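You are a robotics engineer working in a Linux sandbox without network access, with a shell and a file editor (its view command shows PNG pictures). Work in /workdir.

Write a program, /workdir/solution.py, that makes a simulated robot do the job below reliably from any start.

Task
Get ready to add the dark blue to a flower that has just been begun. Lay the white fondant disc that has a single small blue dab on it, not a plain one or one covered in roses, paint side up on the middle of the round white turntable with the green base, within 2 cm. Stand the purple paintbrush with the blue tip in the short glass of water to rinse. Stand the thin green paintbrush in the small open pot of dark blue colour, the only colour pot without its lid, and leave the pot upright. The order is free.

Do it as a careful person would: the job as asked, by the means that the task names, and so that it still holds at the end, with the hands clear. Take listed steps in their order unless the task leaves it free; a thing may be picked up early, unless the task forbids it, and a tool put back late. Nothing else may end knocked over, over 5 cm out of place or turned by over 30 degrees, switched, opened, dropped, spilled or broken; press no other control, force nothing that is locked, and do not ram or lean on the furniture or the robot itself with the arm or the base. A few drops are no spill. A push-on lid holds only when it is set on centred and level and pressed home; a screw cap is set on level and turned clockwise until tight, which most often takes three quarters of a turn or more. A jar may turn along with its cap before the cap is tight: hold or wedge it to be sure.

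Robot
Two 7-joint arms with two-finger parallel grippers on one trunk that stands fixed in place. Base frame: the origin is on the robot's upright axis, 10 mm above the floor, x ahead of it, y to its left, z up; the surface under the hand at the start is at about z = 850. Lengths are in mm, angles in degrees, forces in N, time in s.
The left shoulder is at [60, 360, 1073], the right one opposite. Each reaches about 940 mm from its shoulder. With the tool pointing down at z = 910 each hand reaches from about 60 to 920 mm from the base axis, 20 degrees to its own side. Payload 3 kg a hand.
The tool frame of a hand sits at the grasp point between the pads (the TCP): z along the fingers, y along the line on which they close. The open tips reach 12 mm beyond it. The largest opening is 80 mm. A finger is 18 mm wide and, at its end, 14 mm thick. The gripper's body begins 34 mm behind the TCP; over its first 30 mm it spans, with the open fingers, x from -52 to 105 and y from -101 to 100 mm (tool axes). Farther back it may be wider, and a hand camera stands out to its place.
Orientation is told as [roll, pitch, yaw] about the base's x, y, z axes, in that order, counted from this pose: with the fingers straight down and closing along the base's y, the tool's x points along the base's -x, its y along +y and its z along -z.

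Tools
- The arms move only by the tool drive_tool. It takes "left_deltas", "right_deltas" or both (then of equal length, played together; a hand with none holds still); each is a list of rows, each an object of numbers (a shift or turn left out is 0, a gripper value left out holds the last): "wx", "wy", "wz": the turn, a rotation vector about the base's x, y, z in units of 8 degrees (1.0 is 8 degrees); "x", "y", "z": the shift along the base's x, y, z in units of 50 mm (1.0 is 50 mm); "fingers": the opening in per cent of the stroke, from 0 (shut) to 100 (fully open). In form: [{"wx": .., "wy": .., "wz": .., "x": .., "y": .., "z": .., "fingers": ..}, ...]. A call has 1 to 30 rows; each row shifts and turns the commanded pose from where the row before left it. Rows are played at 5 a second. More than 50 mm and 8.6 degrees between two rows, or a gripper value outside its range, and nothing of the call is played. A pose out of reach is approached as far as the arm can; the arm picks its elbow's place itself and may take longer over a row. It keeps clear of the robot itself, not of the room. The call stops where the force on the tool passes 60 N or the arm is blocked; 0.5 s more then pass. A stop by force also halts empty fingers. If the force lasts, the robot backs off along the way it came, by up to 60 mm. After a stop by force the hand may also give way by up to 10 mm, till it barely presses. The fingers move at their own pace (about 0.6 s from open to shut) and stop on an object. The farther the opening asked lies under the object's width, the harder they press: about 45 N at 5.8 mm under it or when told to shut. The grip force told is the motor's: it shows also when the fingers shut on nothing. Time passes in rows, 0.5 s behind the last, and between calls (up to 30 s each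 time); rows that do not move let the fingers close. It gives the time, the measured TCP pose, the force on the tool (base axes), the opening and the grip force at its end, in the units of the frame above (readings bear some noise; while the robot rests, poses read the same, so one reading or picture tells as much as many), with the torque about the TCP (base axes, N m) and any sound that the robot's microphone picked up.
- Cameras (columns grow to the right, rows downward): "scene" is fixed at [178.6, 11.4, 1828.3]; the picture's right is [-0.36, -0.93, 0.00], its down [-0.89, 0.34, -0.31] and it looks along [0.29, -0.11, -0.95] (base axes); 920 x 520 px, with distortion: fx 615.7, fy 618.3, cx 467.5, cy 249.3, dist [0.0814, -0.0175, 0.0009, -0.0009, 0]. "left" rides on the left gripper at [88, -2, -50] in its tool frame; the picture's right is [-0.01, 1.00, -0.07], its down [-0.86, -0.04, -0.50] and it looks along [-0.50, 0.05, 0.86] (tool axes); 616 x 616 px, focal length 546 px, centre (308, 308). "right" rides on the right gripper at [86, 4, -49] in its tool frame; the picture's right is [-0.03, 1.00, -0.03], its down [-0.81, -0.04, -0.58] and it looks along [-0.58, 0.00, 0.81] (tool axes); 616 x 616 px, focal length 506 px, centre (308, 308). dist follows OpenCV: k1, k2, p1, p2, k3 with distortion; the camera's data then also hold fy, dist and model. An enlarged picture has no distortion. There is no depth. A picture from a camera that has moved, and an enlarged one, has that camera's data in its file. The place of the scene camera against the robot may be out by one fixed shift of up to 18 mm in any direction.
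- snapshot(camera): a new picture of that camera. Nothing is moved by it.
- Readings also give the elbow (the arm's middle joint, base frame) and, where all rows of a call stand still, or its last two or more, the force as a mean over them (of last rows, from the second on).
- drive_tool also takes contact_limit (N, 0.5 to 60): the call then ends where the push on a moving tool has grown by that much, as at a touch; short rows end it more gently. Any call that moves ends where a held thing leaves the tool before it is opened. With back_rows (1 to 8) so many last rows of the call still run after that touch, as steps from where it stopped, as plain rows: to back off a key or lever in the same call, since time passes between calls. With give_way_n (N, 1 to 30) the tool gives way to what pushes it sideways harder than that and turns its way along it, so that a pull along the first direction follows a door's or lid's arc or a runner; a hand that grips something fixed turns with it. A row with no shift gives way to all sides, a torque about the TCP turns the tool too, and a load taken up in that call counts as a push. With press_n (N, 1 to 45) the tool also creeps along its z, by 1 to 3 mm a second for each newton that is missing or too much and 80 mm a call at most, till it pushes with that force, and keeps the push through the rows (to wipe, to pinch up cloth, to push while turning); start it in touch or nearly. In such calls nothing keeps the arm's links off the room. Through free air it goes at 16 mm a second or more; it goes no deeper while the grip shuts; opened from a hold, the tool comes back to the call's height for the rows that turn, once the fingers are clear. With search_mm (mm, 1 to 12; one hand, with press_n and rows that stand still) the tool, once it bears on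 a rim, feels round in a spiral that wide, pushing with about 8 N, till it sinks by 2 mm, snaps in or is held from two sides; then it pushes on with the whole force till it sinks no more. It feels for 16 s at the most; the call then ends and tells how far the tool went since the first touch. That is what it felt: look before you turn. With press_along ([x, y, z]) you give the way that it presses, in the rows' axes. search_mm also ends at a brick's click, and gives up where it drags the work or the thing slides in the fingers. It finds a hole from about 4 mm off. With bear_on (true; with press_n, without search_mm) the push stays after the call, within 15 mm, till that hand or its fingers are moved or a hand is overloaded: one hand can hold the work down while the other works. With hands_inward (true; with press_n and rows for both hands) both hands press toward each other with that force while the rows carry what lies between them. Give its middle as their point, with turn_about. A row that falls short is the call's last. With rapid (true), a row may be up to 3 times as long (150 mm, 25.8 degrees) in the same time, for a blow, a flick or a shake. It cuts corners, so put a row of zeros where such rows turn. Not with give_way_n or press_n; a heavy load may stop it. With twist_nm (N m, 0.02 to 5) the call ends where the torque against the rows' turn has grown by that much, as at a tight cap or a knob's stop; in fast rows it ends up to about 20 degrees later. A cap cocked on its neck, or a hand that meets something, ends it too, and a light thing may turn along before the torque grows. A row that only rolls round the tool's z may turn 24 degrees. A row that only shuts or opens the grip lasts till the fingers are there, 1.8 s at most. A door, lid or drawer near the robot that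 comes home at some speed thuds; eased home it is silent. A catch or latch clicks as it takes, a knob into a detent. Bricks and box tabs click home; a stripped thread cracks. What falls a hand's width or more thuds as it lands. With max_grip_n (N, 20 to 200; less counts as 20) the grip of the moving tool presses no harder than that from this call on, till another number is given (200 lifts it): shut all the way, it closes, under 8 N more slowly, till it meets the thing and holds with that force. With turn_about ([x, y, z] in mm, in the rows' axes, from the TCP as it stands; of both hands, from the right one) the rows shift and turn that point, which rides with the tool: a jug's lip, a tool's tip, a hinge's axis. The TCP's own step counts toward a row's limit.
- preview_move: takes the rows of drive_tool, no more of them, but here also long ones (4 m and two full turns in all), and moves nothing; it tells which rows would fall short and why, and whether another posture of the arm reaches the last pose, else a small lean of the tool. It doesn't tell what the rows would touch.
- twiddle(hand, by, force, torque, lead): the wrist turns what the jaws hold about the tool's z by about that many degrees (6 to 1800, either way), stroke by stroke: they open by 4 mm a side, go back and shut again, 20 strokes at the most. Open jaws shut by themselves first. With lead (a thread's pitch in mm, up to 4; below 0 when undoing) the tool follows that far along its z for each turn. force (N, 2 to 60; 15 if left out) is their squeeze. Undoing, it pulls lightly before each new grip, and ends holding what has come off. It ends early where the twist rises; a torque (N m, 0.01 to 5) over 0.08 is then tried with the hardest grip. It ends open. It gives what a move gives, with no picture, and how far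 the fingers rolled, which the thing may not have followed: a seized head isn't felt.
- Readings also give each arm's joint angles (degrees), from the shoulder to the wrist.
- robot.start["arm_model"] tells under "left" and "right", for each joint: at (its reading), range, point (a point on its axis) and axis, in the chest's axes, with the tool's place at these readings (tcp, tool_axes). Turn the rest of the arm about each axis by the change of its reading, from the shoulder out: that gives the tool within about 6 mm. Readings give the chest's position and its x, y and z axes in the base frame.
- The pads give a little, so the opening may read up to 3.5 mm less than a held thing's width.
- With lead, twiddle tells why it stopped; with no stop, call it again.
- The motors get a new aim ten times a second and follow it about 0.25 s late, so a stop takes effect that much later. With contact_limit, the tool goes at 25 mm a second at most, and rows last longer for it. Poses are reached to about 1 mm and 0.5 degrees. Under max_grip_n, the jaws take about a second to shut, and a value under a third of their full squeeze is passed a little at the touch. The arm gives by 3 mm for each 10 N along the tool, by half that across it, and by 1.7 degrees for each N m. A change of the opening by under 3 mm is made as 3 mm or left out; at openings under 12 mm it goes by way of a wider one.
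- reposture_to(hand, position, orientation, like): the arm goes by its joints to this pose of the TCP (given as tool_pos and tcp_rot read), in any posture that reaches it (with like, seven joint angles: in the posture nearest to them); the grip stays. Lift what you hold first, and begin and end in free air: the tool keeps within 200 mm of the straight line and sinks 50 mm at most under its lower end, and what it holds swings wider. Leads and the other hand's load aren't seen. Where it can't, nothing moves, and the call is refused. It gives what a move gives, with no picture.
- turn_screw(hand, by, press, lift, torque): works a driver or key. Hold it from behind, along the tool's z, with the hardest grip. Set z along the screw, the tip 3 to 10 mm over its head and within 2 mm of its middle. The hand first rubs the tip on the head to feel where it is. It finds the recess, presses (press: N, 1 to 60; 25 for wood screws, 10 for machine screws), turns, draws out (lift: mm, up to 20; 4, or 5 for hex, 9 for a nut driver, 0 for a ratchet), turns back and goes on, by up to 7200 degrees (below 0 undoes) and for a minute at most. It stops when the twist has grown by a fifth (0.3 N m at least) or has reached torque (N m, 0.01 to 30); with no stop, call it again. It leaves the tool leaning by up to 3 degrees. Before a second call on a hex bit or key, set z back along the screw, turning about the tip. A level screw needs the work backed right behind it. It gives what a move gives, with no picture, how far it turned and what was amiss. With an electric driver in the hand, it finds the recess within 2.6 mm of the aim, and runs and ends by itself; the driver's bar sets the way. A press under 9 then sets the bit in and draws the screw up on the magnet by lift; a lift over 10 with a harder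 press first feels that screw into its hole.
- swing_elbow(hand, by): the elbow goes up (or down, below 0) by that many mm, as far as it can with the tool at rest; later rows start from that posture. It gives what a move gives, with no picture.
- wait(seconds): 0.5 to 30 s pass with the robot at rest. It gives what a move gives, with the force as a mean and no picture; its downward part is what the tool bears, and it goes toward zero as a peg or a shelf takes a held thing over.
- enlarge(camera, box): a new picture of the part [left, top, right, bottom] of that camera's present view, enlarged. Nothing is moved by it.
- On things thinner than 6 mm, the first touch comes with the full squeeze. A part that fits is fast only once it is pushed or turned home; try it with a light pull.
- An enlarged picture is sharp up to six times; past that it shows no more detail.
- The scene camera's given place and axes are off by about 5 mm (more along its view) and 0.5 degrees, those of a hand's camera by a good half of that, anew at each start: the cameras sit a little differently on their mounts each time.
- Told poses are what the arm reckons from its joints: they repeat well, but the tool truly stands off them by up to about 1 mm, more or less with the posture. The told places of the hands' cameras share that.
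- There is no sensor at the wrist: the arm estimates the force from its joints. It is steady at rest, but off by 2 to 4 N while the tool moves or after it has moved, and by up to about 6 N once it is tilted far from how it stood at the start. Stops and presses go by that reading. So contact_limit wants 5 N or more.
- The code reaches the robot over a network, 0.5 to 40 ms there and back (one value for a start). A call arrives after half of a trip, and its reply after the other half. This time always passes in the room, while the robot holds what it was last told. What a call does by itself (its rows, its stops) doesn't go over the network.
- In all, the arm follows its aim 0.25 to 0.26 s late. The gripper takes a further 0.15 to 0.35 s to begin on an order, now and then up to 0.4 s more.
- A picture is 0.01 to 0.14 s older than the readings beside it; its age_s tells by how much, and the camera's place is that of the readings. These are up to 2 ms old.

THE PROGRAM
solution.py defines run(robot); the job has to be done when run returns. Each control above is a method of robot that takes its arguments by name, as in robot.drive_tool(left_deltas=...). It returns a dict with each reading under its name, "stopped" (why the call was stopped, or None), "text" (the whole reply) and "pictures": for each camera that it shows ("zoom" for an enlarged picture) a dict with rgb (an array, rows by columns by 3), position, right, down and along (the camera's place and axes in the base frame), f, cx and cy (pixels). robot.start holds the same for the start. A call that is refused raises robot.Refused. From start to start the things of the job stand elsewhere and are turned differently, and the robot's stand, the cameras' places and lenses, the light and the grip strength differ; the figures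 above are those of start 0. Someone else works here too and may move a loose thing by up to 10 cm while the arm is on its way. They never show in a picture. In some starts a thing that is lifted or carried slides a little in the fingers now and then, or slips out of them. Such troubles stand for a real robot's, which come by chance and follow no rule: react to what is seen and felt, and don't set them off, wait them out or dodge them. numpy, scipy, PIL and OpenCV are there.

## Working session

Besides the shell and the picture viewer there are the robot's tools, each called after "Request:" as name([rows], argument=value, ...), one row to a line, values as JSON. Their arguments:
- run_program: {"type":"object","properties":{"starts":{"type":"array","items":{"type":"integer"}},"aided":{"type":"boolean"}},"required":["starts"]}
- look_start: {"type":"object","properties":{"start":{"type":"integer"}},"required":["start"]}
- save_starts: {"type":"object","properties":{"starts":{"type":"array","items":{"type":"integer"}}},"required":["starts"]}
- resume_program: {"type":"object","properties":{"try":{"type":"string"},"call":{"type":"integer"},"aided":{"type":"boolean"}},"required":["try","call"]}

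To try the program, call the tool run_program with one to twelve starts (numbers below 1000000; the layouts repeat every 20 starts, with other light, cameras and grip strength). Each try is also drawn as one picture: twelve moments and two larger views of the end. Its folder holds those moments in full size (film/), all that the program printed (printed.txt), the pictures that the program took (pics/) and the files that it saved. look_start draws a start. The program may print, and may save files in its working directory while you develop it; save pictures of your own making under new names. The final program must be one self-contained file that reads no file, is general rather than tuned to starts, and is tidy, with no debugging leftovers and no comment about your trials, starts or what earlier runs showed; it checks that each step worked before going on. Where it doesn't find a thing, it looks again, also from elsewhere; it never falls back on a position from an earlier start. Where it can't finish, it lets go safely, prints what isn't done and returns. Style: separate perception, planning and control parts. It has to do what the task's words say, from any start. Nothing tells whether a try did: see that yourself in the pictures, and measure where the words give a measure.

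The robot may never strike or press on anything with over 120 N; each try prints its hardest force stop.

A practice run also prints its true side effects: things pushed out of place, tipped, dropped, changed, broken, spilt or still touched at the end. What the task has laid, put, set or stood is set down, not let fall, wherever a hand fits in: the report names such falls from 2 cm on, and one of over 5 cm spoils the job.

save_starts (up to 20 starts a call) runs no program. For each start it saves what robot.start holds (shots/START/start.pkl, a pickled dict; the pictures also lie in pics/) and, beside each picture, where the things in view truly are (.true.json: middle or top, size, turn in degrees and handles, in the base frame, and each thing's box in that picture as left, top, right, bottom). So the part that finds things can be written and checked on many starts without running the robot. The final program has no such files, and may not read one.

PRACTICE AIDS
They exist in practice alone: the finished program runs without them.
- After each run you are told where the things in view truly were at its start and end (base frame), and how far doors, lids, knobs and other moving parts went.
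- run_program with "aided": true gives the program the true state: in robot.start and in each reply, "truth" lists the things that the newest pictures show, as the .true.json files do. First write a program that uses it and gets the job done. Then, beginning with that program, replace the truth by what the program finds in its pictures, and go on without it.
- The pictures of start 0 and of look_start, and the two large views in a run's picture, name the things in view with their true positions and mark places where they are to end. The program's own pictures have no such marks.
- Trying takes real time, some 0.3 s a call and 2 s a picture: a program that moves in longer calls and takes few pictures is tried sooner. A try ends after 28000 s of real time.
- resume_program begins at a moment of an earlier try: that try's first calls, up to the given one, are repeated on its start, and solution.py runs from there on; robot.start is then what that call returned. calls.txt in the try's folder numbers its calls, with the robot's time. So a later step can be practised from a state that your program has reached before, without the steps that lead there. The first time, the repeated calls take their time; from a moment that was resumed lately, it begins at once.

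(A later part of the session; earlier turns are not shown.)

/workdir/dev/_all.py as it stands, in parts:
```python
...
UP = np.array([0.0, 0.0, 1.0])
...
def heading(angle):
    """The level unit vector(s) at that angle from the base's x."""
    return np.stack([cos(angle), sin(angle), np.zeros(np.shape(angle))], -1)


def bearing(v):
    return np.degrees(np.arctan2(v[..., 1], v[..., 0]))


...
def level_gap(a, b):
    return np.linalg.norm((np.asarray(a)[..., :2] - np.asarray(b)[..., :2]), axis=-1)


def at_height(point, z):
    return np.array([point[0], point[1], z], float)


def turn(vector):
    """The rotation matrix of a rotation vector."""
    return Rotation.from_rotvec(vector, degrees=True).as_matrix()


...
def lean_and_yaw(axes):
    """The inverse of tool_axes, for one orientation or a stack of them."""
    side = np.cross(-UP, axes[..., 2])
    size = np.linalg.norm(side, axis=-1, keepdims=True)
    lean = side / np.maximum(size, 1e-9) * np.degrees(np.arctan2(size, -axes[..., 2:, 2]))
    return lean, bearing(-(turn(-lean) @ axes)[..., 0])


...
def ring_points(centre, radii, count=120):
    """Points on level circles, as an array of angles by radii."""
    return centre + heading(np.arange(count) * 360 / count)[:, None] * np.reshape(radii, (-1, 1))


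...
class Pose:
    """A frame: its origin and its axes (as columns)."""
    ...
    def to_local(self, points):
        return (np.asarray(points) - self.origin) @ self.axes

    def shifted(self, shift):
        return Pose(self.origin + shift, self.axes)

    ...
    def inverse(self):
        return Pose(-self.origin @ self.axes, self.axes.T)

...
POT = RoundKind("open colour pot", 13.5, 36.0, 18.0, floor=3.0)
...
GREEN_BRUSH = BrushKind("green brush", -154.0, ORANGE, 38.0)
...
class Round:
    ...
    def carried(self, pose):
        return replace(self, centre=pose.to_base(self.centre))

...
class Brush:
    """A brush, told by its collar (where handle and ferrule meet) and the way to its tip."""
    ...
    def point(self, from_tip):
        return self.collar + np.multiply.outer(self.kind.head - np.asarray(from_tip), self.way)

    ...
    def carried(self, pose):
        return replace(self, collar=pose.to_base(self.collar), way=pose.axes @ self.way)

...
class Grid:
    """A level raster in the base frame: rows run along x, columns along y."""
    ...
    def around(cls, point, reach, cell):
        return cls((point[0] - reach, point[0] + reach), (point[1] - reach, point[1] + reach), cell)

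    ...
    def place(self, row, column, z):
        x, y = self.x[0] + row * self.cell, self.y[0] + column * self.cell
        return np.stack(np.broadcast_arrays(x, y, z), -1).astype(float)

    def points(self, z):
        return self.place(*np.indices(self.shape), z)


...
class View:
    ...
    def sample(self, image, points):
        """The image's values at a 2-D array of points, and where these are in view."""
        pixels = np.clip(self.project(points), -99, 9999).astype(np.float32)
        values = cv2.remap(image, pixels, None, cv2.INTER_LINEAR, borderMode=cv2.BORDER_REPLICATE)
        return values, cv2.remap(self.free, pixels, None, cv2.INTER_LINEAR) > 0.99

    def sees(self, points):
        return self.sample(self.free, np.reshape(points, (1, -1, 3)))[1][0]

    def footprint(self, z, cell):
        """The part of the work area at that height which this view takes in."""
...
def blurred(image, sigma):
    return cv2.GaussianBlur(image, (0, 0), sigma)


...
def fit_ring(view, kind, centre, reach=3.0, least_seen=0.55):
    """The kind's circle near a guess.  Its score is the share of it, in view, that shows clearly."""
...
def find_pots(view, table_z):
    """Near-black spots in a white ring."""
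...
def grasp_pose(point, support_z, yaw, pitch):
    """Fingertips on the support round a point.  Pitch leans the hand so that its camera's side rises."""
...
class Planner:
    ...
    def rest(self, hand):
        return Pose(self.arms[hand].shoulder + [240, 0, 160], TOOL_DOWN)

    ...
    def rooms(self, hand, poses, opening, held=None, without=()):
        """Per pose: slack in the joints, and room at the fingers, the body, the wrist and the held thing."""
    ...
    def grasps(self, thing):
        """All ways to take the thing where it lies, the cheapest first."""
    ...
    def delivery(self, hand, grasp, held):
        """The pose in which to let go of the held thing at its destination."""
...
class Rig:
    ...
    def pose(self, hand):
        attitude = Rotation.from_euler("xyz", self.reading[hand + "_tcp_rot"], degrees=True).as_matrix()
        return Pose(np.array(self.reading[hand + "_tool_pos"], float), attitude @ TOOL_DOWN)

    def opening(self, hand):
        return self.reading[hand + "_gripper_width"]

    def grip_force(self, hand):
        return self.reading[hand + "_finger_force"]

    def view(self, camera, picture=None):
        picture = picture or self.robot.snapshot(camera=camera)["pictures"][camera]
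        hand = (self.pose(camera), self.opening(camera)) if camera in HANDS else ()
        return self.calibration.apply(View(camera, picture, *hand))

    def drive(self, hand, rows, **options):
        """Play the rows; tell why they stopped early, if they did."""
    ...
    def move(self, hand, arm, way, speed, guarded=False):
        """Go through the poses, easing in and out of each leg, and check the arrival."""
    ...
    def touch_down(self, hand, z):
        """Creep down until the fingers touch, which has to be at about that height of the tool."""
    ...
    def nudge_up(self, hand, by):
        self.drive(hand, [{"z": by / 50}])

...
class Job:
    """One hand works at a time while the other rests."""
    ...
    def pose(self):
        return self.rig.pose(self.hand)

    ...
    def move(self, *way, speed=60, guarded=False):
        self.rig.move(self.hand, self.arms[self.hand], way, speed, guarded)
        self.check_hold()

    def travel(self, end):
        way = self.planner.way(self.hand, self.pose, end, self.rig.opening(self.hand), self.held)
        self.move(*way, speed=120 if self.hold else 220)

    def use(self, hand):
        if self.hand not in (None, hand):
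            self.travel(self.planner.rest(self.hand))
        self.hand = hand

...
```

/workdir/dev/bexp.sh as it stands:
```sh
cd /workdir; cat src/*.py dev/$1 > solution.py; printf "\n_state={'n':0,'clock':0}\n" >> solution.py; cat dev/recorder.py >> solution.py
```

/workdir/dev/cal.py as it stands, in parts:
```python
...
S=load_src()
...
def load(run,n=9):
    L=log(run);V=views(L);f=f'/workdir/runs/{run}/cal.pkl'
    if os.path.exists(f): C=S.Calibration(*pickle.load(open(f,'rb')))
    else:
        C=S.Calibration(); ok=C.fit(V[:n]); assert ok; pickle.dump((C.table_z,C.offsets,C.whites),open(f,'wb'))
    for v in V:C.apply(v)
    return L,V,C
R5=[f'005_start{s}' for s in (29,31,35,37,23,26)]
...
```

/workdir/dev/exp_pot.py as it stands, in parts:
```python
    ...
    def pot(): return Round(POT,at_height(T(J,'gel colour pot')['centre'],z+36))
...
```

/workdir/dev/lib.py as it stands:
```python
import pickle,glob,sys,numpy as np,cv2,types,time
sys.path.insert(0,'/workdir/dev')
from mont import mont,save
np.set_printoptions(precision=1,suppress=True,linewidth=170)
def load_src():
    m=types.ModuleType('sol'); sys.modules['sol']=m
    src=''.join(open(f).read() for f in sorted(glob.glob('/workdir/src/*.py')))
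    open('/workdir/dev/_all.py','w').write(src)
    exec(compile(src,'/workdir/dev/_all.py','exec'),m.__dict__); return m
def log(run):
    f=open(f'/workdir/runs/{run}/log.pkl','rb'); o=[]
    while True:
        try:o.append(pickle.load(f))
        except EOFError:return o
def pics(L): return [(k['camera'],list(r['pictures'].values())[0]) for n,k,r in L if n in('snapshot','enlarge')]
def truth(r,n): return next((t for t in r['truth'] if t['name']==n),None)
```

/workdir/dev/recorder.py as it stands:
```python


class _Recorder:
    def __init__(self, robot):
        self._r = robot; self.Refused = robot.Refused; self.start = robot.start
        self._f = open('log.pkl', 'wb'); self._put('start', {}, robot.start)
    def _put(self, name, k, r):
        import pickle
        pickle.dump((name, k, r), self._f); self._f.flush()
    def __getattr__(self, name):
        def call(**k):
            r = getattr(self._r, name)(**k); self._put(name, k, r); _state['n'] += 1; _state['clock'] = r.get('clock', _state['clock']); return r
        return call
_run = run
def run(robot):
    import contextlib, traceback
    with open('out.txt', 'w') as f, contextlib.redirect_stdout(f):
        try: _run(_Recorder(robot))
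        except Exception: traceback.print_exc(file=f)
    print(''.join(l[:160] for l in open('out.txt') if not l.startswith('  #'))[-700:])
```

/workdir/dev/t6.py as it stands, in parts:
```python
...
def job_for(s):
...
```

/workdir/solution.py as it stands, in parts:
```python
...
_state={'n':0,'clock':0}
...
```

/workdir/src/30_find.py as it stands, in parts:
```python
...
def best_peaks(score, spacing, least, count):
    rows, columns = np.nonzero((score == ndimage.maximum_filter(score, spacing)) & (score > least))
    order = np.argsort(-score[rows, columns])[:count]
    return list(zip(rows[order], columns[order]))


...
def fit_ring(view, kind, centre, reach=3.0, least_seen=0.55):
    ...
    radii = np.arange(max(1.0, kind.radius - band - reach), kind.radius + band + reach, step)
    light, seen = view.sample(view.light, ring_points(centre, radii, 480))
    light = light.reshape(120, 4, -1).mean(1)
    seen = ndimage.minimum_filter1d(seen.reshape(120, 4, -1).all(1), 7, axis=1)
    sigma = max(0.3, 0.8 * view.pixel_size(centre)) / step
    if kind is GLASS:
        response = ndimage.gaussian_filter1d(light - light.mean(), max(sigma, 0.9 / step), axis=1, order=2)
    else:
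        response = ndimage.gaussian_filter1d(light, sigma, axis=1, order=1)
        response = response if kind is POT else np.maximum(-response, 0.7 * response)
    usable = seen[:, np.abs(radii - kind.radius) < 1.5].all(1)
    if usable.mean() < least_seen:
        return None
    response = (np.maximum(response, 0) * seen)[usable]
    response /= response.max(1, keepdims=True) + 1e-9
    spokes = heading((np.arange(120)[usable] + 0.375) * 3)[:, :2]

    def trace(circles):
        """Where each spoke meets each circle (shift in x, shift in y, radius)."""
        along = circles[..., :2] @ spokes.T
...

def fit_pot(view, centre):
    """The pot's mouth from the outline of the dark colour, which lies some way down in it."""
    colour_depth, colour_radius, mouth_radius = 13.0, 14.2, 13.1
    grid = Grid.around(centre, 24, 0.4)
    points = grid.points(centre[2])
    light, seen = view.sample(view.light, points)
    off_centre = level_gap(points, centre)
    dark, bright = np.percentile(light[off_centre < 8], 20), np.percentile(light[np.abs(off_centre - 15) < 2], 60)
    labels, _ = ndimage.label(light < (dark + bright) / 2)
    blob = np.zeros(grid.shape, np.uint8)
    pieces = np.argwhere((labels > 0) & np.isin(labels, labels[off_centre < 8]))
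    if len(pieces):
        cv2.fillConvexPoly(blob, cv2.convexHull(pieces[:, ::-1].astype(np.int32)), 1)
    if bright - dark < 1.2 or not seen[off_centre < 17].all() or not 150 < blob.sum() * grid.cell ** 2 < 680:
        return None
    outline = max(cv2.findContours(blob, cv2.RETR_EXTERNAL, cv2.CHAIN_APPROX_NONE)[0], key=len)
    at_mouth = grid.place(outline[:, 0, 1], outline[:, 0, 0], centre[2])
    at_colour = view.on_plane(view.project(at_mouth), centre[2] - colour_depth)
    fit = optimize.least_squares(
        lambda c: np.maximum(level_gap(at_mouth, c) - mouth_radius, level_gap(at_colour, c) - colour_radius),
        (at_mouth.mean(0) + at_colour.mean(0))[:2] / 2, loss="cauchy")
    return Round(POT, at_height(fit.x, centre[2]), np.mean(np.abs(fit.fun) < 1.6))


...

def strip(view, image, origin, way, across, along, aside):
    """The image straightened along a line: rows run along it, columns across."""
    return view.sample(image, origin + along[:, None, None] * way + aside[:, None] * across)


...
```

```bash
cd /workdir
cat > dev/exp_slip.py <<'E'

def T(J,n): return next((t for t in J.rig.reading['truth'] if t['name']==n),None)
def run(robot):
    J=Job(robot);P=J.planner;R=J.rig
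    for hand in ('right','left'):J.use(hand)
    def see():
        J.travel(P.rest('left'))
        R.reading['truth']=robot.snapshot(camera='scene')['truth']+robot.snapshot(camera='left')['truth']
    def op(w,say=True):
        t=R.reading['clock'];s=R.drive('left',[{'fingers':w/.8}]);a=(R.opening('left'),round(R.reading['clock']-t,1));R.reading=robot.wait(seconds=.6)
        if say:print(f"{w}>{a}>{R.opening('left')},{R.grip_force('left')}N{'!' if s else ''}",end=' ')
    see();z=J.layout.table_z=T(J,'green liner brush')['foot_top_z'][0]
    print('  #',end='')
    for w in (67,75,66,74,65,69.5,65,69.5,65):op(w)
    print()
    def carry(name,g,tilts):
        print('  #',name[:5],end=' ');prev=None
        top=g.shifted(150*UP)
        for p in [g,g.shifted(20*UP),top]+[Pose(top.origin+[0,dy,0],turn(top.axes[:,1]*a)@top.axes) for a,dy in tilts]+[top,g.shifted(12*UP)]:
            try:J.move(p,speed=100)
            except Trouble as e:print(str(e)[:70],end=' ')
            robot.snapshot(camera='left')
            t=T(J,name);c=J.pose.to_local(t['centre']) if t else np.ones(3)*99
            if prev is None or np.linalg.norm(c-prev)>1.4:print(f"#{_state['n']}{c.round(0).tolist()}t{t and t['tilt']} w{R.opening('left')},{R.grip_force('left')}",end='; ');prev=c
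            if np.linalg.norm(c)>70:print('LOST');return False
        with suppress(Trouble):R.touch_down('left',g.origin[2])
        R.nudge_up('left',.5);print();return True
    for i in range(3):
        t=T(J,'green liner brush');u=-heading(t['yaw']);b=Brush(GREEN_BRUSH,at_height(t['centre'],z+3.7)+u*38,u)
        g=grasp_pose(b.point(92),z,bearing(-b.way),30)
        op(22,0);J.travel(g.shifted(30*UP));J.move(g.shifted(3*UP),speed=20);R.touch_down('left',g.origin[2]);R.nudge_up('left',.4);op(0,0)
        carry('green liner brush',J.pose,[(0,-100),(0,0),(-35,-100),(-70,0),(-70,-100)]);op(22,0);see()
    for i in range(3):
        d=T(J,'part-painted topper');g=grasp_pose(np.array(d['centre']),z,-30,0)
        op(80,0);J.travel(g.shifted(30*UP));J.move(g.shifted(12*UP),speed=20)
        d=T(J,'part-painted topper')
        if not d or level_gap(d['centre'],g.origin)>3:see();continue
        J.move(g.shifted(3*UP),speed=20);R.touch_down('left',g.origin[2]);R.nudge_up('left',.4)
        w=67.5;print('  #',end='')
        for j in range(4):
            op(round(w,1))
            if R.grip_force('left')>3.4:break
            w-=(5-R.grip_force('left'))/2;op(w+10,0)
        carry('part-painted topper',J.pose,[(0,100),(0,0)]);op(80,0);see()
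E
sh dev/bexp.sh exp_slip.py
```

```text
(no output)
```

Request:
run_program(starts=[3,4,43,63], aided=true)

```text
start 3: the program ran to its end; ended at 310 s after 239 calls; force stops 0; side effects: none; picture: runs/011_start3/film.png
truly, at the start (base frame, mm): part-painted topper middle [606.0, 120.0, 857.0], turned -2.0 degrees; turntable top top [490.0, -297.0, 905.0], turned -89.0 degrees; purple paintbrush middle [678.0, -92.0, 859.0], turned -56.0 degrees; water glass middle [371.0, -92.0, 895.0], turned 62.0 degrees; green liner brush middle [481.0, 229.0, 859.0], turned -89.0 degrees; gel colour pot middle [384.0, -211.0, 873.0], turned 71.0 degrees; turntable plate middle [490.0, -297.0, 899.0], turned to -0.0 degrees (shut 0.0, open 360.0); icing turntable middle [490.0, -297.0, 874.0], turned -89.0 degrees; orange wash brush middle [658.0, -395.0, 859.0], turned 180.0 degrees; paint palette middle [747.0, 122.0, 862.0], turned -76.0 degrees; pink dusting brush middle [665.0, -441.0, 859.0], turned 176.0 degrees; plain topper middle [720.0, -61.0, 857.0], turned -91.0 degrees; fondant lump middle [633.0, 346.0, 866.0]; gold dust pan middle [792.0, -192.0, 861.0], turned -33.0 degrees; purple lid middle [859.0, -226.0, 889.0], turned -78.0 degrees; cocktail stick middle [732.0, 322.0, 860.0], turned -4.0 degrees
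truly, at the end (base frame, mm): part-painted topper middle [605.0, 121.0, 857.0], turned -1.0 degrees; turntable top top [490.0, -297.0, 905.0], turned -89.0 degrees; purple paintbrush middle [678.0, -92.0, 859.0], turned -56.0 degrees; water glass middle [371.0, -92.0, 895.0], turned 62.0 degrees; green liner brush middle [484.0, 233.0, 859.0], turned -89.0 degrees; gel colour pot middle [384.0, -211.0, 873.0], turned 71.0 degrees; turntable plate middle [490.0, -297.0, 899.0], turned to -0.0 degrees (shut 0.0, open 360.0); icing turntable middle [490.0, -297.0, 874.0], turned -89.0 degrees
truly, parts that move: turntable plate turns from 0 (shut) to 360 (open) degrees: -0 at the start, -0 to -0 on the way, -0 at the end

start 4: the program ran to its end; ended at 287 s after 217 calls; force stops 0; side effects: none; picture: runs/011_start4/film.png
truly, at the start (base frame, mm): part-painted topper middle [498.0, 109.0, 866.0], turned 74.0 degrees; turntable top top [501.0, -292.0, 914.0], turned -85.0 degrees; purple paintbrush middle [675.0, -76.0, 868.0], turned -52.0 degrees; water glass middle [495.0, -101.0, 904.0], turned -20.0 degrees; green liner brush middle [458.0, 232.0, 868.0], turned -85.0 degrees; gel colour pot middle [323.0, 181.0, 882.0], turned 59.0 degrees; turntable plate middle [501.0, -292.0, 909.0], turned to -0.0 degrees (shut 0.0, open 360.0); fondant lump middle [602.0, 359.0, 875.0]; cocktail stick middle [732.0, 317.0, 869.0], turned 6.0 degrees; cocktail stick middle [745.0, 318.0, 869.0], turned 6.0 degrees; icing turntable middle [501.0, -292.0, 883.0], turned -85.0 degrees; paint palette middle [735.0, 146.0, 871.0], turned -71.0 degrees; stick dish middle [752.0, 319.0, 868.0], turned -84.0 degrees; cocktail stick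 middle [758.0, 320.0, 869.0], turned 5.0 degrees; cocktail stick middle [772.0, 321.0, 869.0], turned 7.0 degrees; orange wash brush middle [675.0, -379.0, 868.0], turned -176.0 degrees
truly, at the end (base frame, mm): part-painted topper middle [497.0, 110.0, 866.0], turned 73.0 degrees; turntable top top [501.0, -292.0, 914.0], turned -85.0 degrees; purple paintbrush middle [675.0, -76.0, 868.0], turned -52.0 degrees; water glass middle [495.0, -101.0, 904.0], turned -20.0 degrees; green liner brush middle [458.0, 237.0, 868.0], turned -85.0 degrees; gel colour pot middle [323.0, 181.0, 882.0], turned 59.0 degrees; turntable plate middle [501.0, -292.0, 909.0], turned to -0.0 degrees (shut 0.0, open 360.0); icing turntable middle [501.0, -292.0, 883.0], turned -85.0 degrees
truly, parts that move: turntable plate turns from 0 (shut) to 360 (open) degrees: -0 at the start, -0 to -0 on the way, -0 at the end

start 43: the program ran to its end; ended at 312 s after 241 calls; force stops 0; side effects: none; picture: runs/011_start43/film.png
truly, at the start (base frame, mm): part-painted topper middle [606.0, 120.0, 857.0], turned -2.0 degrees; turntable top top [490.0, -297.0, 905.0], turned -89.0 degrees; purple paintbrush middle [678.0, -92.0, 859.0], turned -56.0 degrees; water glass middle [371.0, -92.0, 895.0], turned 62.0 degrees; green liner brush middle [481.0, 229.0, 859.0], turned -89.0 degrees; gel colour pot middle [384.0, -211.0, 873.0], turned 71.0 degrees; turntable plate middle [490.0, -297.0, 899.0], turned to -0.0 degrees (shut 0.0, open 360.0); orange wash brush middle [658.0, -395.0, 859.0], turned 180.0 degrees; pink dusting brush middle [665.0, -441.0, 859.0], turned 176.0 degrees; fondant lump middle [633.0, 346.0, 866.0]; paint palette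 middle [747.0, 122.0, 862.0], turned -76.0 degrees; plain topper middle [720.0, -61.0, 857.0], turned -91.0 degrees
truly, at the end (base frame, mm): part-painted topper middle [605.0, 122.0, 857.0], turned -2.0 degrees; turntable top top [490.0, -297.0, 905.0], turned -89.0 degrees; purple paintbrush middle [678.0, -92.0, 859.0], turned -56.0 degrees; water glass middle [371.0, -92.0, 895.0], turned 62.0 degrees; green liner brush middle [482.0, 230.0, 859.0], turned -89.0 degrees; gel colour pot middle [384.0, -211.0, 873.0], turned 71.0 degrees; turntable plate middle [490.0, -297.0, 899.0], turned to -0.0 degrees (shut 0.0, open 360.0); icing turntable middle [490.0, -297.0, 874.0], turned -89.0 degrees
truly, parts that move: turntable plate turns from 0 (shut) to 360 (open) degrees: -0 at the start, -0 to -0 on the way, -0 at the end

start 63: the program ran to its end; ended at 271 s after 202 calls; force stops 0; side effects: none; picture: runs/011_start63/film.png
truly, at the start (base frame, mm): part-painted topper middle [606.0, 120.0, 857.0], turned -2.0 degrees; turntable top top [490.0, -297.0, 905.0], turned -89.0 degrees; purple paintbrush middle [678.0, -92.0, 859.0], turned -56.0 degrees; water glass middle [371.0, -92.0, 895.0], turned 62.0 degrees; green liner brush middle [481.0, 229.0, 859.0], turned -89.0 degrees; gel colour pot middle [384.0, -211.0, 873.0], turned 71.0 degrees; turntable plate middle [490.0, -297.0, 899.0], turned to -0.0 degrees (shut 0.0, open 360.0); fondant lump middle [633.0, 346.0, 866.0]; orange wash brush middle [658.0, -395.0, 859.0], turned 180.0 degrees; paint palette middle [747.0, 122.0, 862.0], turned -76.0 degrees
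truly, at the end (base frame, mm): part-painted topper middle [554.0, 119.0, 857.0], turned -1.0 degrees; turntable top top [490.0, -297.0, 905.0], turned -89.0 degrees; purple paintbrush middle [678.0, -92.0, 859.0], turned -56.0 degrees; water glass middle [371.0, -92.0, 895.0], turned 62.0 degrees; green liner brush middle [480.0, 229.0, 859.0], turned -89.0 degrees; gel colour pot middle [384.0, -211.0, 873.0], turned 71.0 degrees; turntable plate middle [490.0, -297.0, 899.0], turned to -0.0 degrees (shut 0.0, open 360.0); icing turntable middle [490.0, -297.0, 874.0], turned -89.0 degrees
truly, parts that move: turntable plate turns from 0 (shut) to 360 (open) degrees: -0 at the start, -0 to -0 on the way, -0 at the end
```

```bash
cd /workdir && for r in runs/011_*; do echo $r; cat $r/out.txt | cut -c3-330; done
```

```text
runs/011_start3
#67>(67.0, 1.1)>67.0,0.0N 75>(75.0, 0.9)>75.0,0.0N 66>(66.0, 1.1)>66.0,0.2N 74>(74.0, 1.1)>74.0,0.0N 65>(65.0, 1.1)>65.0,0.0N 69.5>(69.9, 1.1)>69.9,0.2N 65>(65.0, 0.9)>65.0,0.0N 69.5>(69.9, 1.1)>69.9,0.1N 65>(65.0, 0.9)>65.0,0.0N 
# green #32[8.0, -0.0, 17.0]t90 w6.0,48.3; #48[9.0, 1.0, 18.0]t90 w6.0,47.5; #50[10.0, -0.0, 18.0]t89 w6.0,47.9; 
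# green #67[7.0, 0.0, 17.0]t90 w6.1,47.4; 
# green #102[7.0, -0.0, 17.0]t90 w6.1,47.7; #114[9.0, 0.0, 18.0]t159 w6.0,48.0; #116[7.0, -0.0, 17.0]t159 w6.0,47.9; 
#67.5>(67.7, 0.9)>67.7,0.6N 65.3>(64.7, 1.2)>64.7,3.7N!   # part- #142[-0.0, 1.0, 10.0]t0 w64.7,3.6; 
#67.5>(67.9, 0.9)>67.9,0.1N 65.0>(65.3, 0.9)>65.4,2.8N 63.9>(64.0, 1.4)>64.0,6.2N!   # part- #180[1.0, 1.0, 10.0]t0 w64.0,6.0; 
#67.5>(67.9, 1.1)>67.9,0.1N 65.0>(65.4, 0.9)>65.4,2.6N 63.8>(64.4, 0.9)>64.4,4.5N   # part- #218[-1.0, 1.0, 10.0]t0 w64.4,4.9; #222[0.0, 1.0, 10.0]t0 w64.4,4.7; #230[1.0, -1.0, 22.0]t0 w63.4,0.0; 
runs/011_start4
#67>(67.0, 1.0)>67.0,0.0N 75>(74.9, 0.9)>74.9,0.1N 66>(65.9, 1.1)>65.9,0.0N 74>(74.2, 1.2)>74.2,0.2N 65>(65.2, 1.1)>65.2,0.0N 69.5>(69.8, 1.1)>69.8,0.0N 65>(65.2, 1.1)>65.2,0.3N 69.5>(69.8, 1.1)>69.8,0.1N 65>(65.2, 0.9)>65.2,0.1N 
# green #32[7.0, 0.0, 17.0]t90 w6.1,49.8; 
# green #67[7.0, 1.0, 17.0]t90 w6.1,50.0; #75[9.0, 0.0, 18.0]t89 w6.1,50.3; #83[10.0, -0.0, 19.0]t89 w6.1,49.9; 
# green #102[7.0, -0.0, 17.0]t90 w6.1,50.1; 
#67.5>(66.2, 1.0)>66.2,5.8N   # part- #138[0.0, -0.0, 10.0]t0 w66.2,5.5; 
#67.5>(66.2, 0.9)>66.2,5.6N   # part- #168[0.0, -0.0, 10.0]t0 w66.2,5.3; 
#67.5>(66.2, 1.0)>66.2,5.6N   # part- #198[0.0, 0.0, 11.0]t0 w66.2,5.4; 
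runs/011_start43
#67>(66.9, 1.0)>66.9,0.0N 75>(75.0, 1.1)>75.0,0.0N 66>(66.0, 0.9)>66.0,0.0N 74>(74.1, 1.1)>74.1,0.1N 65>(65.1, 0.9)>65.1,0.0N 69.5>(69.9, 0.9)>69.9,0.1N 65>(65.1, 1.1)>65.1,0.0N 69.5>(69.9, 1.1)>69.9,0.0N 65>(65.1, 1.1)>65.1,0.1N 
# green #32[8.0, -0.0, 17.0]t90 w6.2,32.7; 
# green #67[7.0, -0.0, 17.0]t90 w6.2,32.9; 
# green #102[7.0, -0.0, 17.0]t90 w6.2,33.2; 
#67.5>(68.1, 1.1)>68.1,0.1N 65.0>(65.8, 1.3)>65.8,2.2N 63.6>(65.1, 1.2)>65.1,4.0N   # part- #146[0.0, 1.0, 10.0]t0 w65.1,3.8; 
#67.5>(68.1, 0.9)>68.1,0.1N 65.0>(65.8, 1.1)>65.8,2.9N 64.0>(65.1, 0.9)>65.1,4.0N   # part- #184[-1.0, 1.0, 10.0]t0 w65.1,3.9; 
#67.5>(68.1, 1.2)>68.1,0.0N 65.0>(65.8, 0.9)>66.0,2.8N 63.9>(65.1, 0.9)>65.1,4.5N   # part- #222[-1.0, -0.0, 10.0]t0 w65.1,4.9; 
runs/011_start63
#67>(67.0, 1.0)>67.0,0.0N 75>(75.0, 1.1)>75.0,0.1N 66>(66.0, 1.0)>66.0,0.0N 74>(74.0, 0.9)>74.0,0.1N 65>(65.0, 1.1)>65.0,0.1N 69.5>(69.9, 1.1)>69.9,0.1N 65>(65.0, 1.2)>65.0,0.1N 69.5>(69.9, 1.1)>69.9,0.0N 65>(65.0, 1.3)>65.0,0.0N 
# green #32[7.0, 1.0, 17.0]t90 w6.2,32.4; 
# green #67[8.0, 0.0, 17.0]t90 w6.2,32.8; 
# green #102[8.0, -0.0, 17.0]t90 w6.2,32.8; 
#67.5>(68.0, 0.9)>68.0,0.1N 65.0>(66.2, 0.9)>66.2,4.3N   # part- #149[0.0, 0.0, 10.0]t0 w66.2,4.3; 
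#67.5>(68.0, 1.2)>68.0,0.1N 65.0>(66.3, 1.1)>66.3,4.2N   # part- #183[0.0, 1.0, 10.0]t0 w66.3,4.0; 
```

```bash
cd /workdir
cd dev; cat spy.py; python3 - <<'E'
from cal import *
L,V,C=load('008_start6')
def spy(f,*a):
    loc={}
    def tr(fr,ev,arg):
        if fr.f_code is f.__code__:
            if ev=='return': loc.update(fr.f_locals)
            return tr
    sys.settrace(tr)
    try:r=f(*a)
    finally:sys.settrace(None)
    return r,loc
c=np.array([618.4,273,C.table_z+36])
n=0
for v in V:
    if v.camera!='scene' and v.sees(c).all() and (v.call>133 or v.call<20):
        r,l=spy(S.fit_pot,v,c);g=S.fit_ring(v,S.POT,c,reach=4)
        print(v.call,round(l['bright']-l['dark'],2),l['blob'].sum()*.16,r and (r.centre,round(r.score,2)),g and (g.centre,round(g.score,2)),len(S.find_pots(v,C.table_z)));n+=1
        if n>8:break
from t6 import job_for
for s in (17,2):
  J=job_for(s);P=J.planner;th=J.layout.things[S.PURPLE_BRUSH]
  print(th.centre,th.way,J.layout.others,J.layout.things[S.GLASS].centre)
  G=P.grasps(th);print(len(G))
  for g in G[:5]:
    held=th.carried(g.pose.inverse());print(g.hand,round(g.cost,1),np.linalg.norm(held.tip).round(),np.linalg.norm(S.lean_and_yaw(g.pose.axes)[0]).round(),P.delivery(g.hand,g.pose,held) is not None)
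  for ft in (74,92,110,122,134,145):
    ps=[S.grasp_pose(th.point(ft),th.foot_z,S.bearing(-th.way),p) for p in (-20,-8,5,15,30)]
    print(ft,{k:v.round() for k,v in P.rooms('right',ps,22,without=(th.kind,)).items() if k!='load'})
E
```

```text
import sys
def spy(fn,name,show):
    "run fn(); call show(locals, line, result) whenever function `name` returns"
    def prof(fr,ev,arg):
        if ev=='return' and fr.f_code.co_name==name: show(fr.f_locals,fr.f_lineno,arg)
    sys.setprofile(prof)
    try: return fn()
    finally: sys.setprofile(None)
4 2.04 339.52 (array([617.9, 272.3, 904.4]), np.float64(0.89)) (array([617.8, 272.2, 904.4]), np.float64(0.47)) 1
6 2.05 453.28000000000003 (array([618.5, 272.5, 904.4]), np.float64(1.0)) (array([618.1, 272.8, 904.4]), np.float64(0.63)) 1
8 2.28 468.48 (array([617. , 272.8, 904.4]), np.float64(1.0)) (array([617.6, 272.3, 904.4]), np.float64(0.68)) 1
19 2.32 388.8 (array([616.8, 272.8, 904.4]), np.float64(0.63)) (array([616.9, 272.7, 904.4]), np.float64(0.99)) 1
135 2.09 485.12 (array([617.9, 272.8, 904.4]), np.float64(1.0)) (array([617.9, 272.7, 904.4]), np.float64(0.71)) 0
137 2.13 455.68 (array([616.3, 273.4, 904.4]), np.float64(0.61)) (array([616.8, 273. , 904.4]), np.float64(0.92)) 0
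140 1.62 409.76 None (array([617.4, 272.4, 904.4]), np.float64(0.68)) 0
142 1.96 459.36 (array([618.4, 272.5, 904.4]), np.float64(1.0)) (array([618.2, 272.5, 904.4]), np.float64(0.71)) 0
144 2.35 458.56 (array([616.8, 273.1, 904.4]), np.float64(1.0)) (array([617.5, 272. , 904.4]), np.float64(0.72)) 1
[705.   12.  854.7] [-0.6  0.8 -0. ] [Round(kind=RoundKind(name='other disc', radius=34.5, height=4.0, girth=35.5, floor=0.0), centre=array([736.,  52., 855.]), score=1.0)] [ 706. -124.  931.]
0
74 {'slack': array([20., 31., 36., 33., 26.]), 'fingers': array([-2., -3., -4., -4., -1.]), 'body': array([17., 39., 33., 20., -2.]), 'wrist': array([107.,  89.,  73.,  62.,  42.])}
92 {'slack': array([21., 32., 35., 31., 23.]), 'fingers': array([-0., -0., -2., -1., -0.]), 'body': array([ 17.,  30.,  15.,   3., -17.]), 'wrist': array([101.,  86.,  73.,  63.,  42.])}
110 {'slack': array([23., 34., 33., 29., 20.]), 'fingers': array([12., 10.,  9.,  7.,  7.]), 'body': array([ 17.,  12.,  -3., -14., -21.]), 'wrist': array([97., 84., 73., 63., 44.])}
122 {'slack': array([24., 35., 32., 27., 17.]), 'fingers': array([18., 20., 18., 16., 15.]), 'body': array([ 13.,  -0., -10., -14., -21.]), 'wrist': array([94., 84., 73., 64., 47.])}
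134 {'slack': array([25., 35., 30., 25., 14.]), 'fingers': array([25., 24., 22., 19., 17.]), 'body': array([  2.,  -5., -10., -13., -21.]), 'wrist': array([93., 82., 72., 64., 50.])}
145 {'slack': array([25., 34., 29., 24., 11.]), 'fingers': array([19., 18., 16., 15., 13.]), 'body': array([ -6., -11., -10., -14., -22.]), 'wrist': array([87., 79., 71., 65., 52.])}
[695.  -81.  855.7] [-0.5  0.9 -0. ] [] [ 657. -221.  932.]
8
right 0.8 80.0 5.0 False
right 0.9 74.0 5.0 False
right 1.0 86.0 5.0 False
right 1.1 74.0 15.0 False
left 1.9 74.0 5.0 False
74 {'slack': array([15., 28., 38., 42., 46.]), 'fingers': array([45., 45., 45., 45., 45.]), 'body': array([17., 41., 27., 15., -6.]), 'wrist': array([108.,  88.,  72.,  63.,  45.])}
92 {'slack': array([16., 29., 38., 43., 45.]), 'fingers': array([45., 45., 45., 45., 45.]), 'body': array([ 17.,  24.,   9.,  -2., -16.]), 'wrist': array([102.,  86.,  72.,  63.,  46.])}
110 {'slack': array([18., 31., 39., 44., 43.]), 'fingers': array([45., 45., 45., 45., 42.]), 'body': array([ 17.,   6.,  -7., -13., -20.]), 'wrist': array([98., 85., 73., 64., 47.])}
122 {'slack': array([18., 32., 39., 45., 42.]), 'fingers': array([45., 44., 42., 40., 37.]), 'body': array([  7.,  -4., -10., -13., -21.]), 'wrist': array([96., 85., 73., 64., 49.])}
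134 {'slack': array([19., 33., 40., 45., 40.]), 'fingers': array([39., 38., 36., 35., 33.]), 'body': array([ -0.,  -7., -10., -14., -19.]), 'wrist': array([95., 85., 73., 65., 52.])}
145 {'slack': array([20., 34., 40., 46., 39.]), 'fingers': array([35., 34., 33., 32., 31.]), 'body': array([ -8., -11., -10., -13., -22.]), 'wrist': array([94., 85., 73., 65., 56.])}
```

```bash
cd /workdir/dev; cat > t7.py <<'E'
from cal import *
RUNS=['007_start0']+[f'008_start{s}' for s in range(1,7)]
rows=[]
for run in RUNS:
    L,V,C=load(run)
    for v in V:
        t=truth(v.reply,'gel colour pot')
        if v.camera=='scene' or not t or t['centre'][0]>750 or v.call>150: continue
        c=S.at_height(t['centre'],C.table_z+36)
        if not v.sees(c).all():continue
        d=np.linalg.norm(v.pose.origin-c)
        f=S.find_pots(v,C.table_z);f=[p for p in f if S.level_gap(p.centre,c)<8]
        g=S.fit_ring(v,S.POT,c+[1,1,0],reach=4,least_seen=.4)
        sl=np.degrees(np.arccos((v.pose.origin-c)[2]/d))
        if d<200: print(run,v.call,int(d),int(sl),f and (f[0].centre-c)[:2],g and ((g.centre-c)[:2],round(g.score,2)))
        elif not f and v.sees(S.ring_points(c,20)).all(): print('   miss',run,v.call,int(d),int(sl))
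        if f and g and d>200:rows.append((d,S.level_gap(f[0].centre,c),S.level_gap(g.centre,c),g.score))
rows=np.array(rows)
for m in (rows[:,0]<360,rows[:,0]>=360):print(m.sum(),rows[m].mean(0).round(2).tolist(),rows[m].max(0).round(2).tolist(),rows[m].min(0)[3])
E
python3 t7.py
```

```text
007_start0 68 111 42 [] (array([-0.2, -1. ]), np.float64(0.48))
007_start0 69 111 42 [] (array([-0.3, -1. ]), np.float64(0.42))
007_start0 71 97 66 [] (array([-0.4, -1.6]), np.float64(0.97))
   miss 008_start1 15 533 49
   miss 008_start1 66 313 12
   miss 008_start1 67 313 12
   miss 008_start1 80 377 45
008_start1 105 94 64 [] (array([-1.2,  0.7]), np.float64(0.91))
   miss 008_start1 121 380 45
   miss 008_start1 126 270 33
   miss 008_start2 69 349 74
   miss 008_start2 71 351 74
   miss 008_start2 72 351 74
   miss 008_start2 74 375 88
008_start2 105 99 67 [] (array([-0.8, -1.4]), np.float64(0.94))
008_start3 67 111 49 [] (array([-0.6,  0.2]), np.float64(0.97))
008_start3 69 140 38 [-0.2  0.9] (array([-0.4,  0.8]), np.float64(0.57))
008_start3 70 140 38 [-0.1  0.8] (array([-0.3,  0.8]), np.float64(0.53))
008_start3 72 126 57 [] (array([0.3, 0.5]), np.float64(0.88))
   miss 008_start4 88 527 59
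008_start4 109 109 41 [] (array([0.4, 0.1]), np.float64(0.53))
008_start4 110 109 41 [] (array([0.4, 0.1]), np.float64(0.57))
008_start4 112 96 66 [] (array([-0. , -0.4]), np.float64(0.87))
   miss 008_start4 119 269 34
   miss 008_start5 70 489 71
   miss 008_start5 71 489 71
   miss 008_start5 73 501 81
008_start5 101 115 43 [] (array([0. , 0.5]), np.float64(0.64))
008_start5 103 145 32 [0.3 1.2] (array([0.1, 0.6]), np.float64(0.54))
008_start5 105 150 30 [0.3 1.2] (array([0.2, 0.7]), np.float64(0.55))
008_start5 106 150 30 [0.2 1.2] (array([0.1, 0.7]), np.float64(0.55))
008_start5 108 126 46 [] (array([-0. ,  0.3]), np.float64(0.73))
   miss 008_start6 100 379 84
008_start6 131 115 40 [] (array([ 1.5, -0.3]), np.float64(0.76))
   miss 008_start6 135 270 13
   miss 008_start6 137 269 34
   miss 008_start6 142 361 17
90 [284.63, 0.8, 1.05, 0.66] [355.38, 1.86, 5.3, 1.0] 0.3
33 [438.93, 1.03, 0.93, 0.75] [550.7, 1.72, 2.0, 1.0] 0.4666666666666667
```

```bash
cd /workdir/dev; python3 - <<'E'
from cal import *
ims=[]
for run,cs in (('008_start1',(15,66,80,121,126)),('008_start4',(119,109,112)),('008_start6',(135,137)),('007_start0',(68,71))):
    L,V,C=load(run)
    for v in V:
        if v.call in cs:
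            c=S.at_height(truth(v.reply,'gel colour pot')['centre'],C.table_z+36)
            ims.append(v.sample(v.rgb,S.Grid.around(c,35,.35).points(c[2]))[0].clip(0,255).astype(np.uint8))
cv2.imwrite('/workdir/view/a.png',np.vstack([np.hstack(ims[:6]),np.hstack(ims[6:])])[...,::-1])
E
```

```text
(no output)
```

View /workdir/view/a.png

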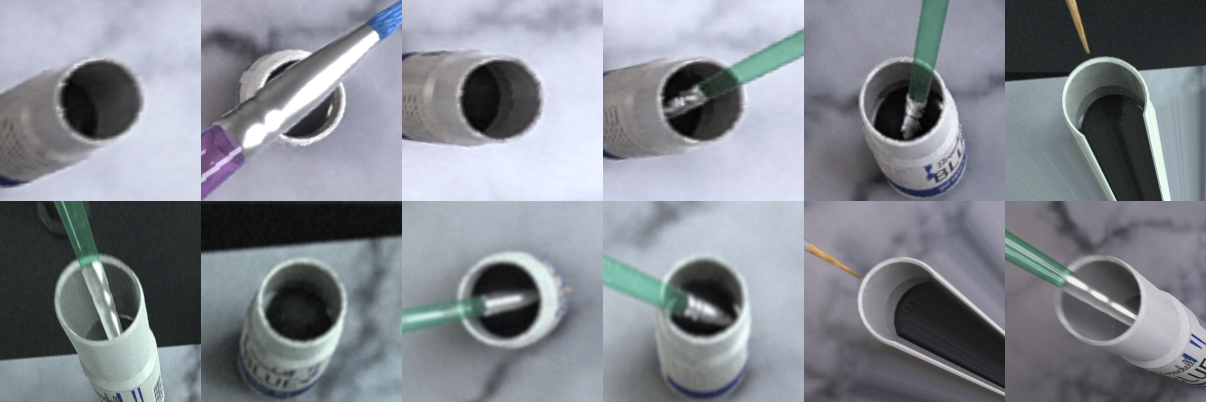

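```bash
cd /workdir && cp -r src src_v1 && python3 - <<'E'
s=open('src/30_find.py').read()
a=s.index('def fit_pot(');b=s.index('def strip(')
s=s[:a]+'''def holds_dark_colour(view, pot):
    light, seen = view.sample(view.light, ring_points(pot.centre, np.r_[np.sqrt(np.arange(8, 140, 12)), POT.radius + 1]))
    return seen.mean() > 0.6 and np.median(light[:, -1]) - np.percentile(light[:, :-1], 20) > 1.2


def find_pots(view, table_z):
    """Near-black spots in a white ring."""
    z = table_z + POT.height
    grid = view.footprint(z, 1.25)
    light, seen = view.sample(view.light, grid.points(z - 6))
    spot = cv2.getStructuringElement(cv2.MORPH_ELLIPSE, (29, 29))
    hollow = blurred(cv2.morphologyEx(light, cv2.MORPH_BLACKHAT, spot) * seen, 5)
    pots = [fit_ring(view, POT, grid.place(*peak, z), reach=7) for peak in best_peaks(hollow, 21, 0.5, 5)]
    pots = [fit_ring(view, POT, pot.centre, reach=1) for pot in pots if pot]
    return [pot for pot in pots if pot and pot.score > 0.62 and holds_dark_colour(view, pot)]


'''+s[b:]
s=s.replace('''    else:
        response = ndimage.gaussian_filter1d(light, sigma, axis=1, order=1)
        response = response if kind is POT else np.maximum(-response, 0.7 * response)
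''','''    elif kind is POT:
        response = ndimage.gaussian_filter1d(np.exp(1.5 * light), sigma, axis=1, order=1)
        response *= np.where(radii < kind.radius + reach + 1, 1.0, 0.5)
    else:
        response = ndimage.gaussian_filter1d(light, sigma, axis=1, order=1)
        response = np.maximum(-response, 0.7 * response)
''')
open('src/30_find.py','w').write(s)
E
cd dev; cat > t7.py <<'E'
from cal import *
RUNS=R5+['007_start0']+[f'008_start{s}' for s in range(1,7)]
rows=[];null=[];close=[]
for run in RUNS:
    L,V,C=load(run);c=S.at_height(truth(L[0][2],'gel colour pot')['centre'],C.table_z+36)
    for v in V:
        t=truth(v.reply,'gel colour pot')
        if v.call>145: continue
        if t and t['centre'][0]<750: c=S.at_height(t['centre'],C.table_z+36)
        d=np.linalg.norm(v.pose.origin-c)
        F=S.find_pots(v,C.table_z);f=[p for p in F if S.level_gap(p.centre,c)<8]
        for p in F:
            if S.level_gap(p.centre,c)>=8:print('   FALSE',run,v.call,v.camera,p.centre,round(p.score,2))
        if not v.sees(c).all():continue
        sl=np.degrees(np.arccos((v.pose.origin-c)[2]/d))
        if d<200:
            g=S.fit_ring(v,S.POT,c+[1,1,0],reach=4,least_seen=.4)
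            if g: close.append((S.level_gap(g.centre,c),g.score))
            for o in S.ring_points(c,40,6)[:,0]:
                g=S.fit_ring(v,S.POT,o,reach=4,least_seen=.4)
                if g:null.append(g.score)
        elif not f and v.sees(S.ring_points(c,20)).all() and sl<50:
            g=S.fit_ring(v,S.POT,c,reach=1);print('   miss',run,v.call,v.camera,int(d),int(sl),g and (round(g.score,2),S.holds_dark_colour(v,g)))
        if f and d>200:rows.append((d,S.level_gap(f[0].centre,c),f[0].score))
rows=np.array(rows)
for m in (rows[:,0]<360,rows[:,0]>=360):print(m.sum(),rows[m].mean(0).round(2).tolist(),rows[m].max(0).round(2).tolist(),np.sort(rows[m,2])[:6].round(2).tolist())
print(np.array(close).T.round(2).tolist(),np.sort(null)[-8:].round(2).tolist())
E
time python3 t7.py
```

```text
   FALSE 005_start23 26 right [706.8  62.1 890.2] 0.67
   miss 008_start1 66 right 313 12 (np.float64(0.68), np.False_)
   miss 008_start1 67 right 313 12 (np.float64(0.66), np.False_)
   FALSE 008_start3 19 right [707.1  63.  890. ] 0.62
   FALSE 008_start5 128 left [658.5 434.4 898.3] 0.63
   miss 008_start6 138 scene 928 7 (np.float64(0.37), np.False_)
113 [281.71, 0.71, 0.96] [355.38, 2.09, 1.0] [0.8, 0.8, 0.8, 0.81, 0.84, 0.85]
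86 [548.11, 0.87, 0.98] [1036.37, 2.07, 1.0] [0.82, 0.85, 0.86, 0.92, 0.92, 0.92]
[[0.6, 0.58, 1.55, 1.58, 1.64, 0.76, 0.92, 0.84, 0.72, 0.56, 0.59, 0.26, 0.69, 0.72, 0.69, 0.64, 0.49, 1.53], [1.0, 1.0, 0.97, 0.87, 0.93, 1.0, 0.98, 0.98, 0.9, 1.0, 1.0, 0.93, 1.0, 0.97, 0.92, 0.93, 0.89, 0.95]] [0.41, 0.42, 0.42, 0.42, 0.44, 0.44, 0.45, 0.45]
real	0m45.429s
user	1m21.012s
sys	0m2.533s
```

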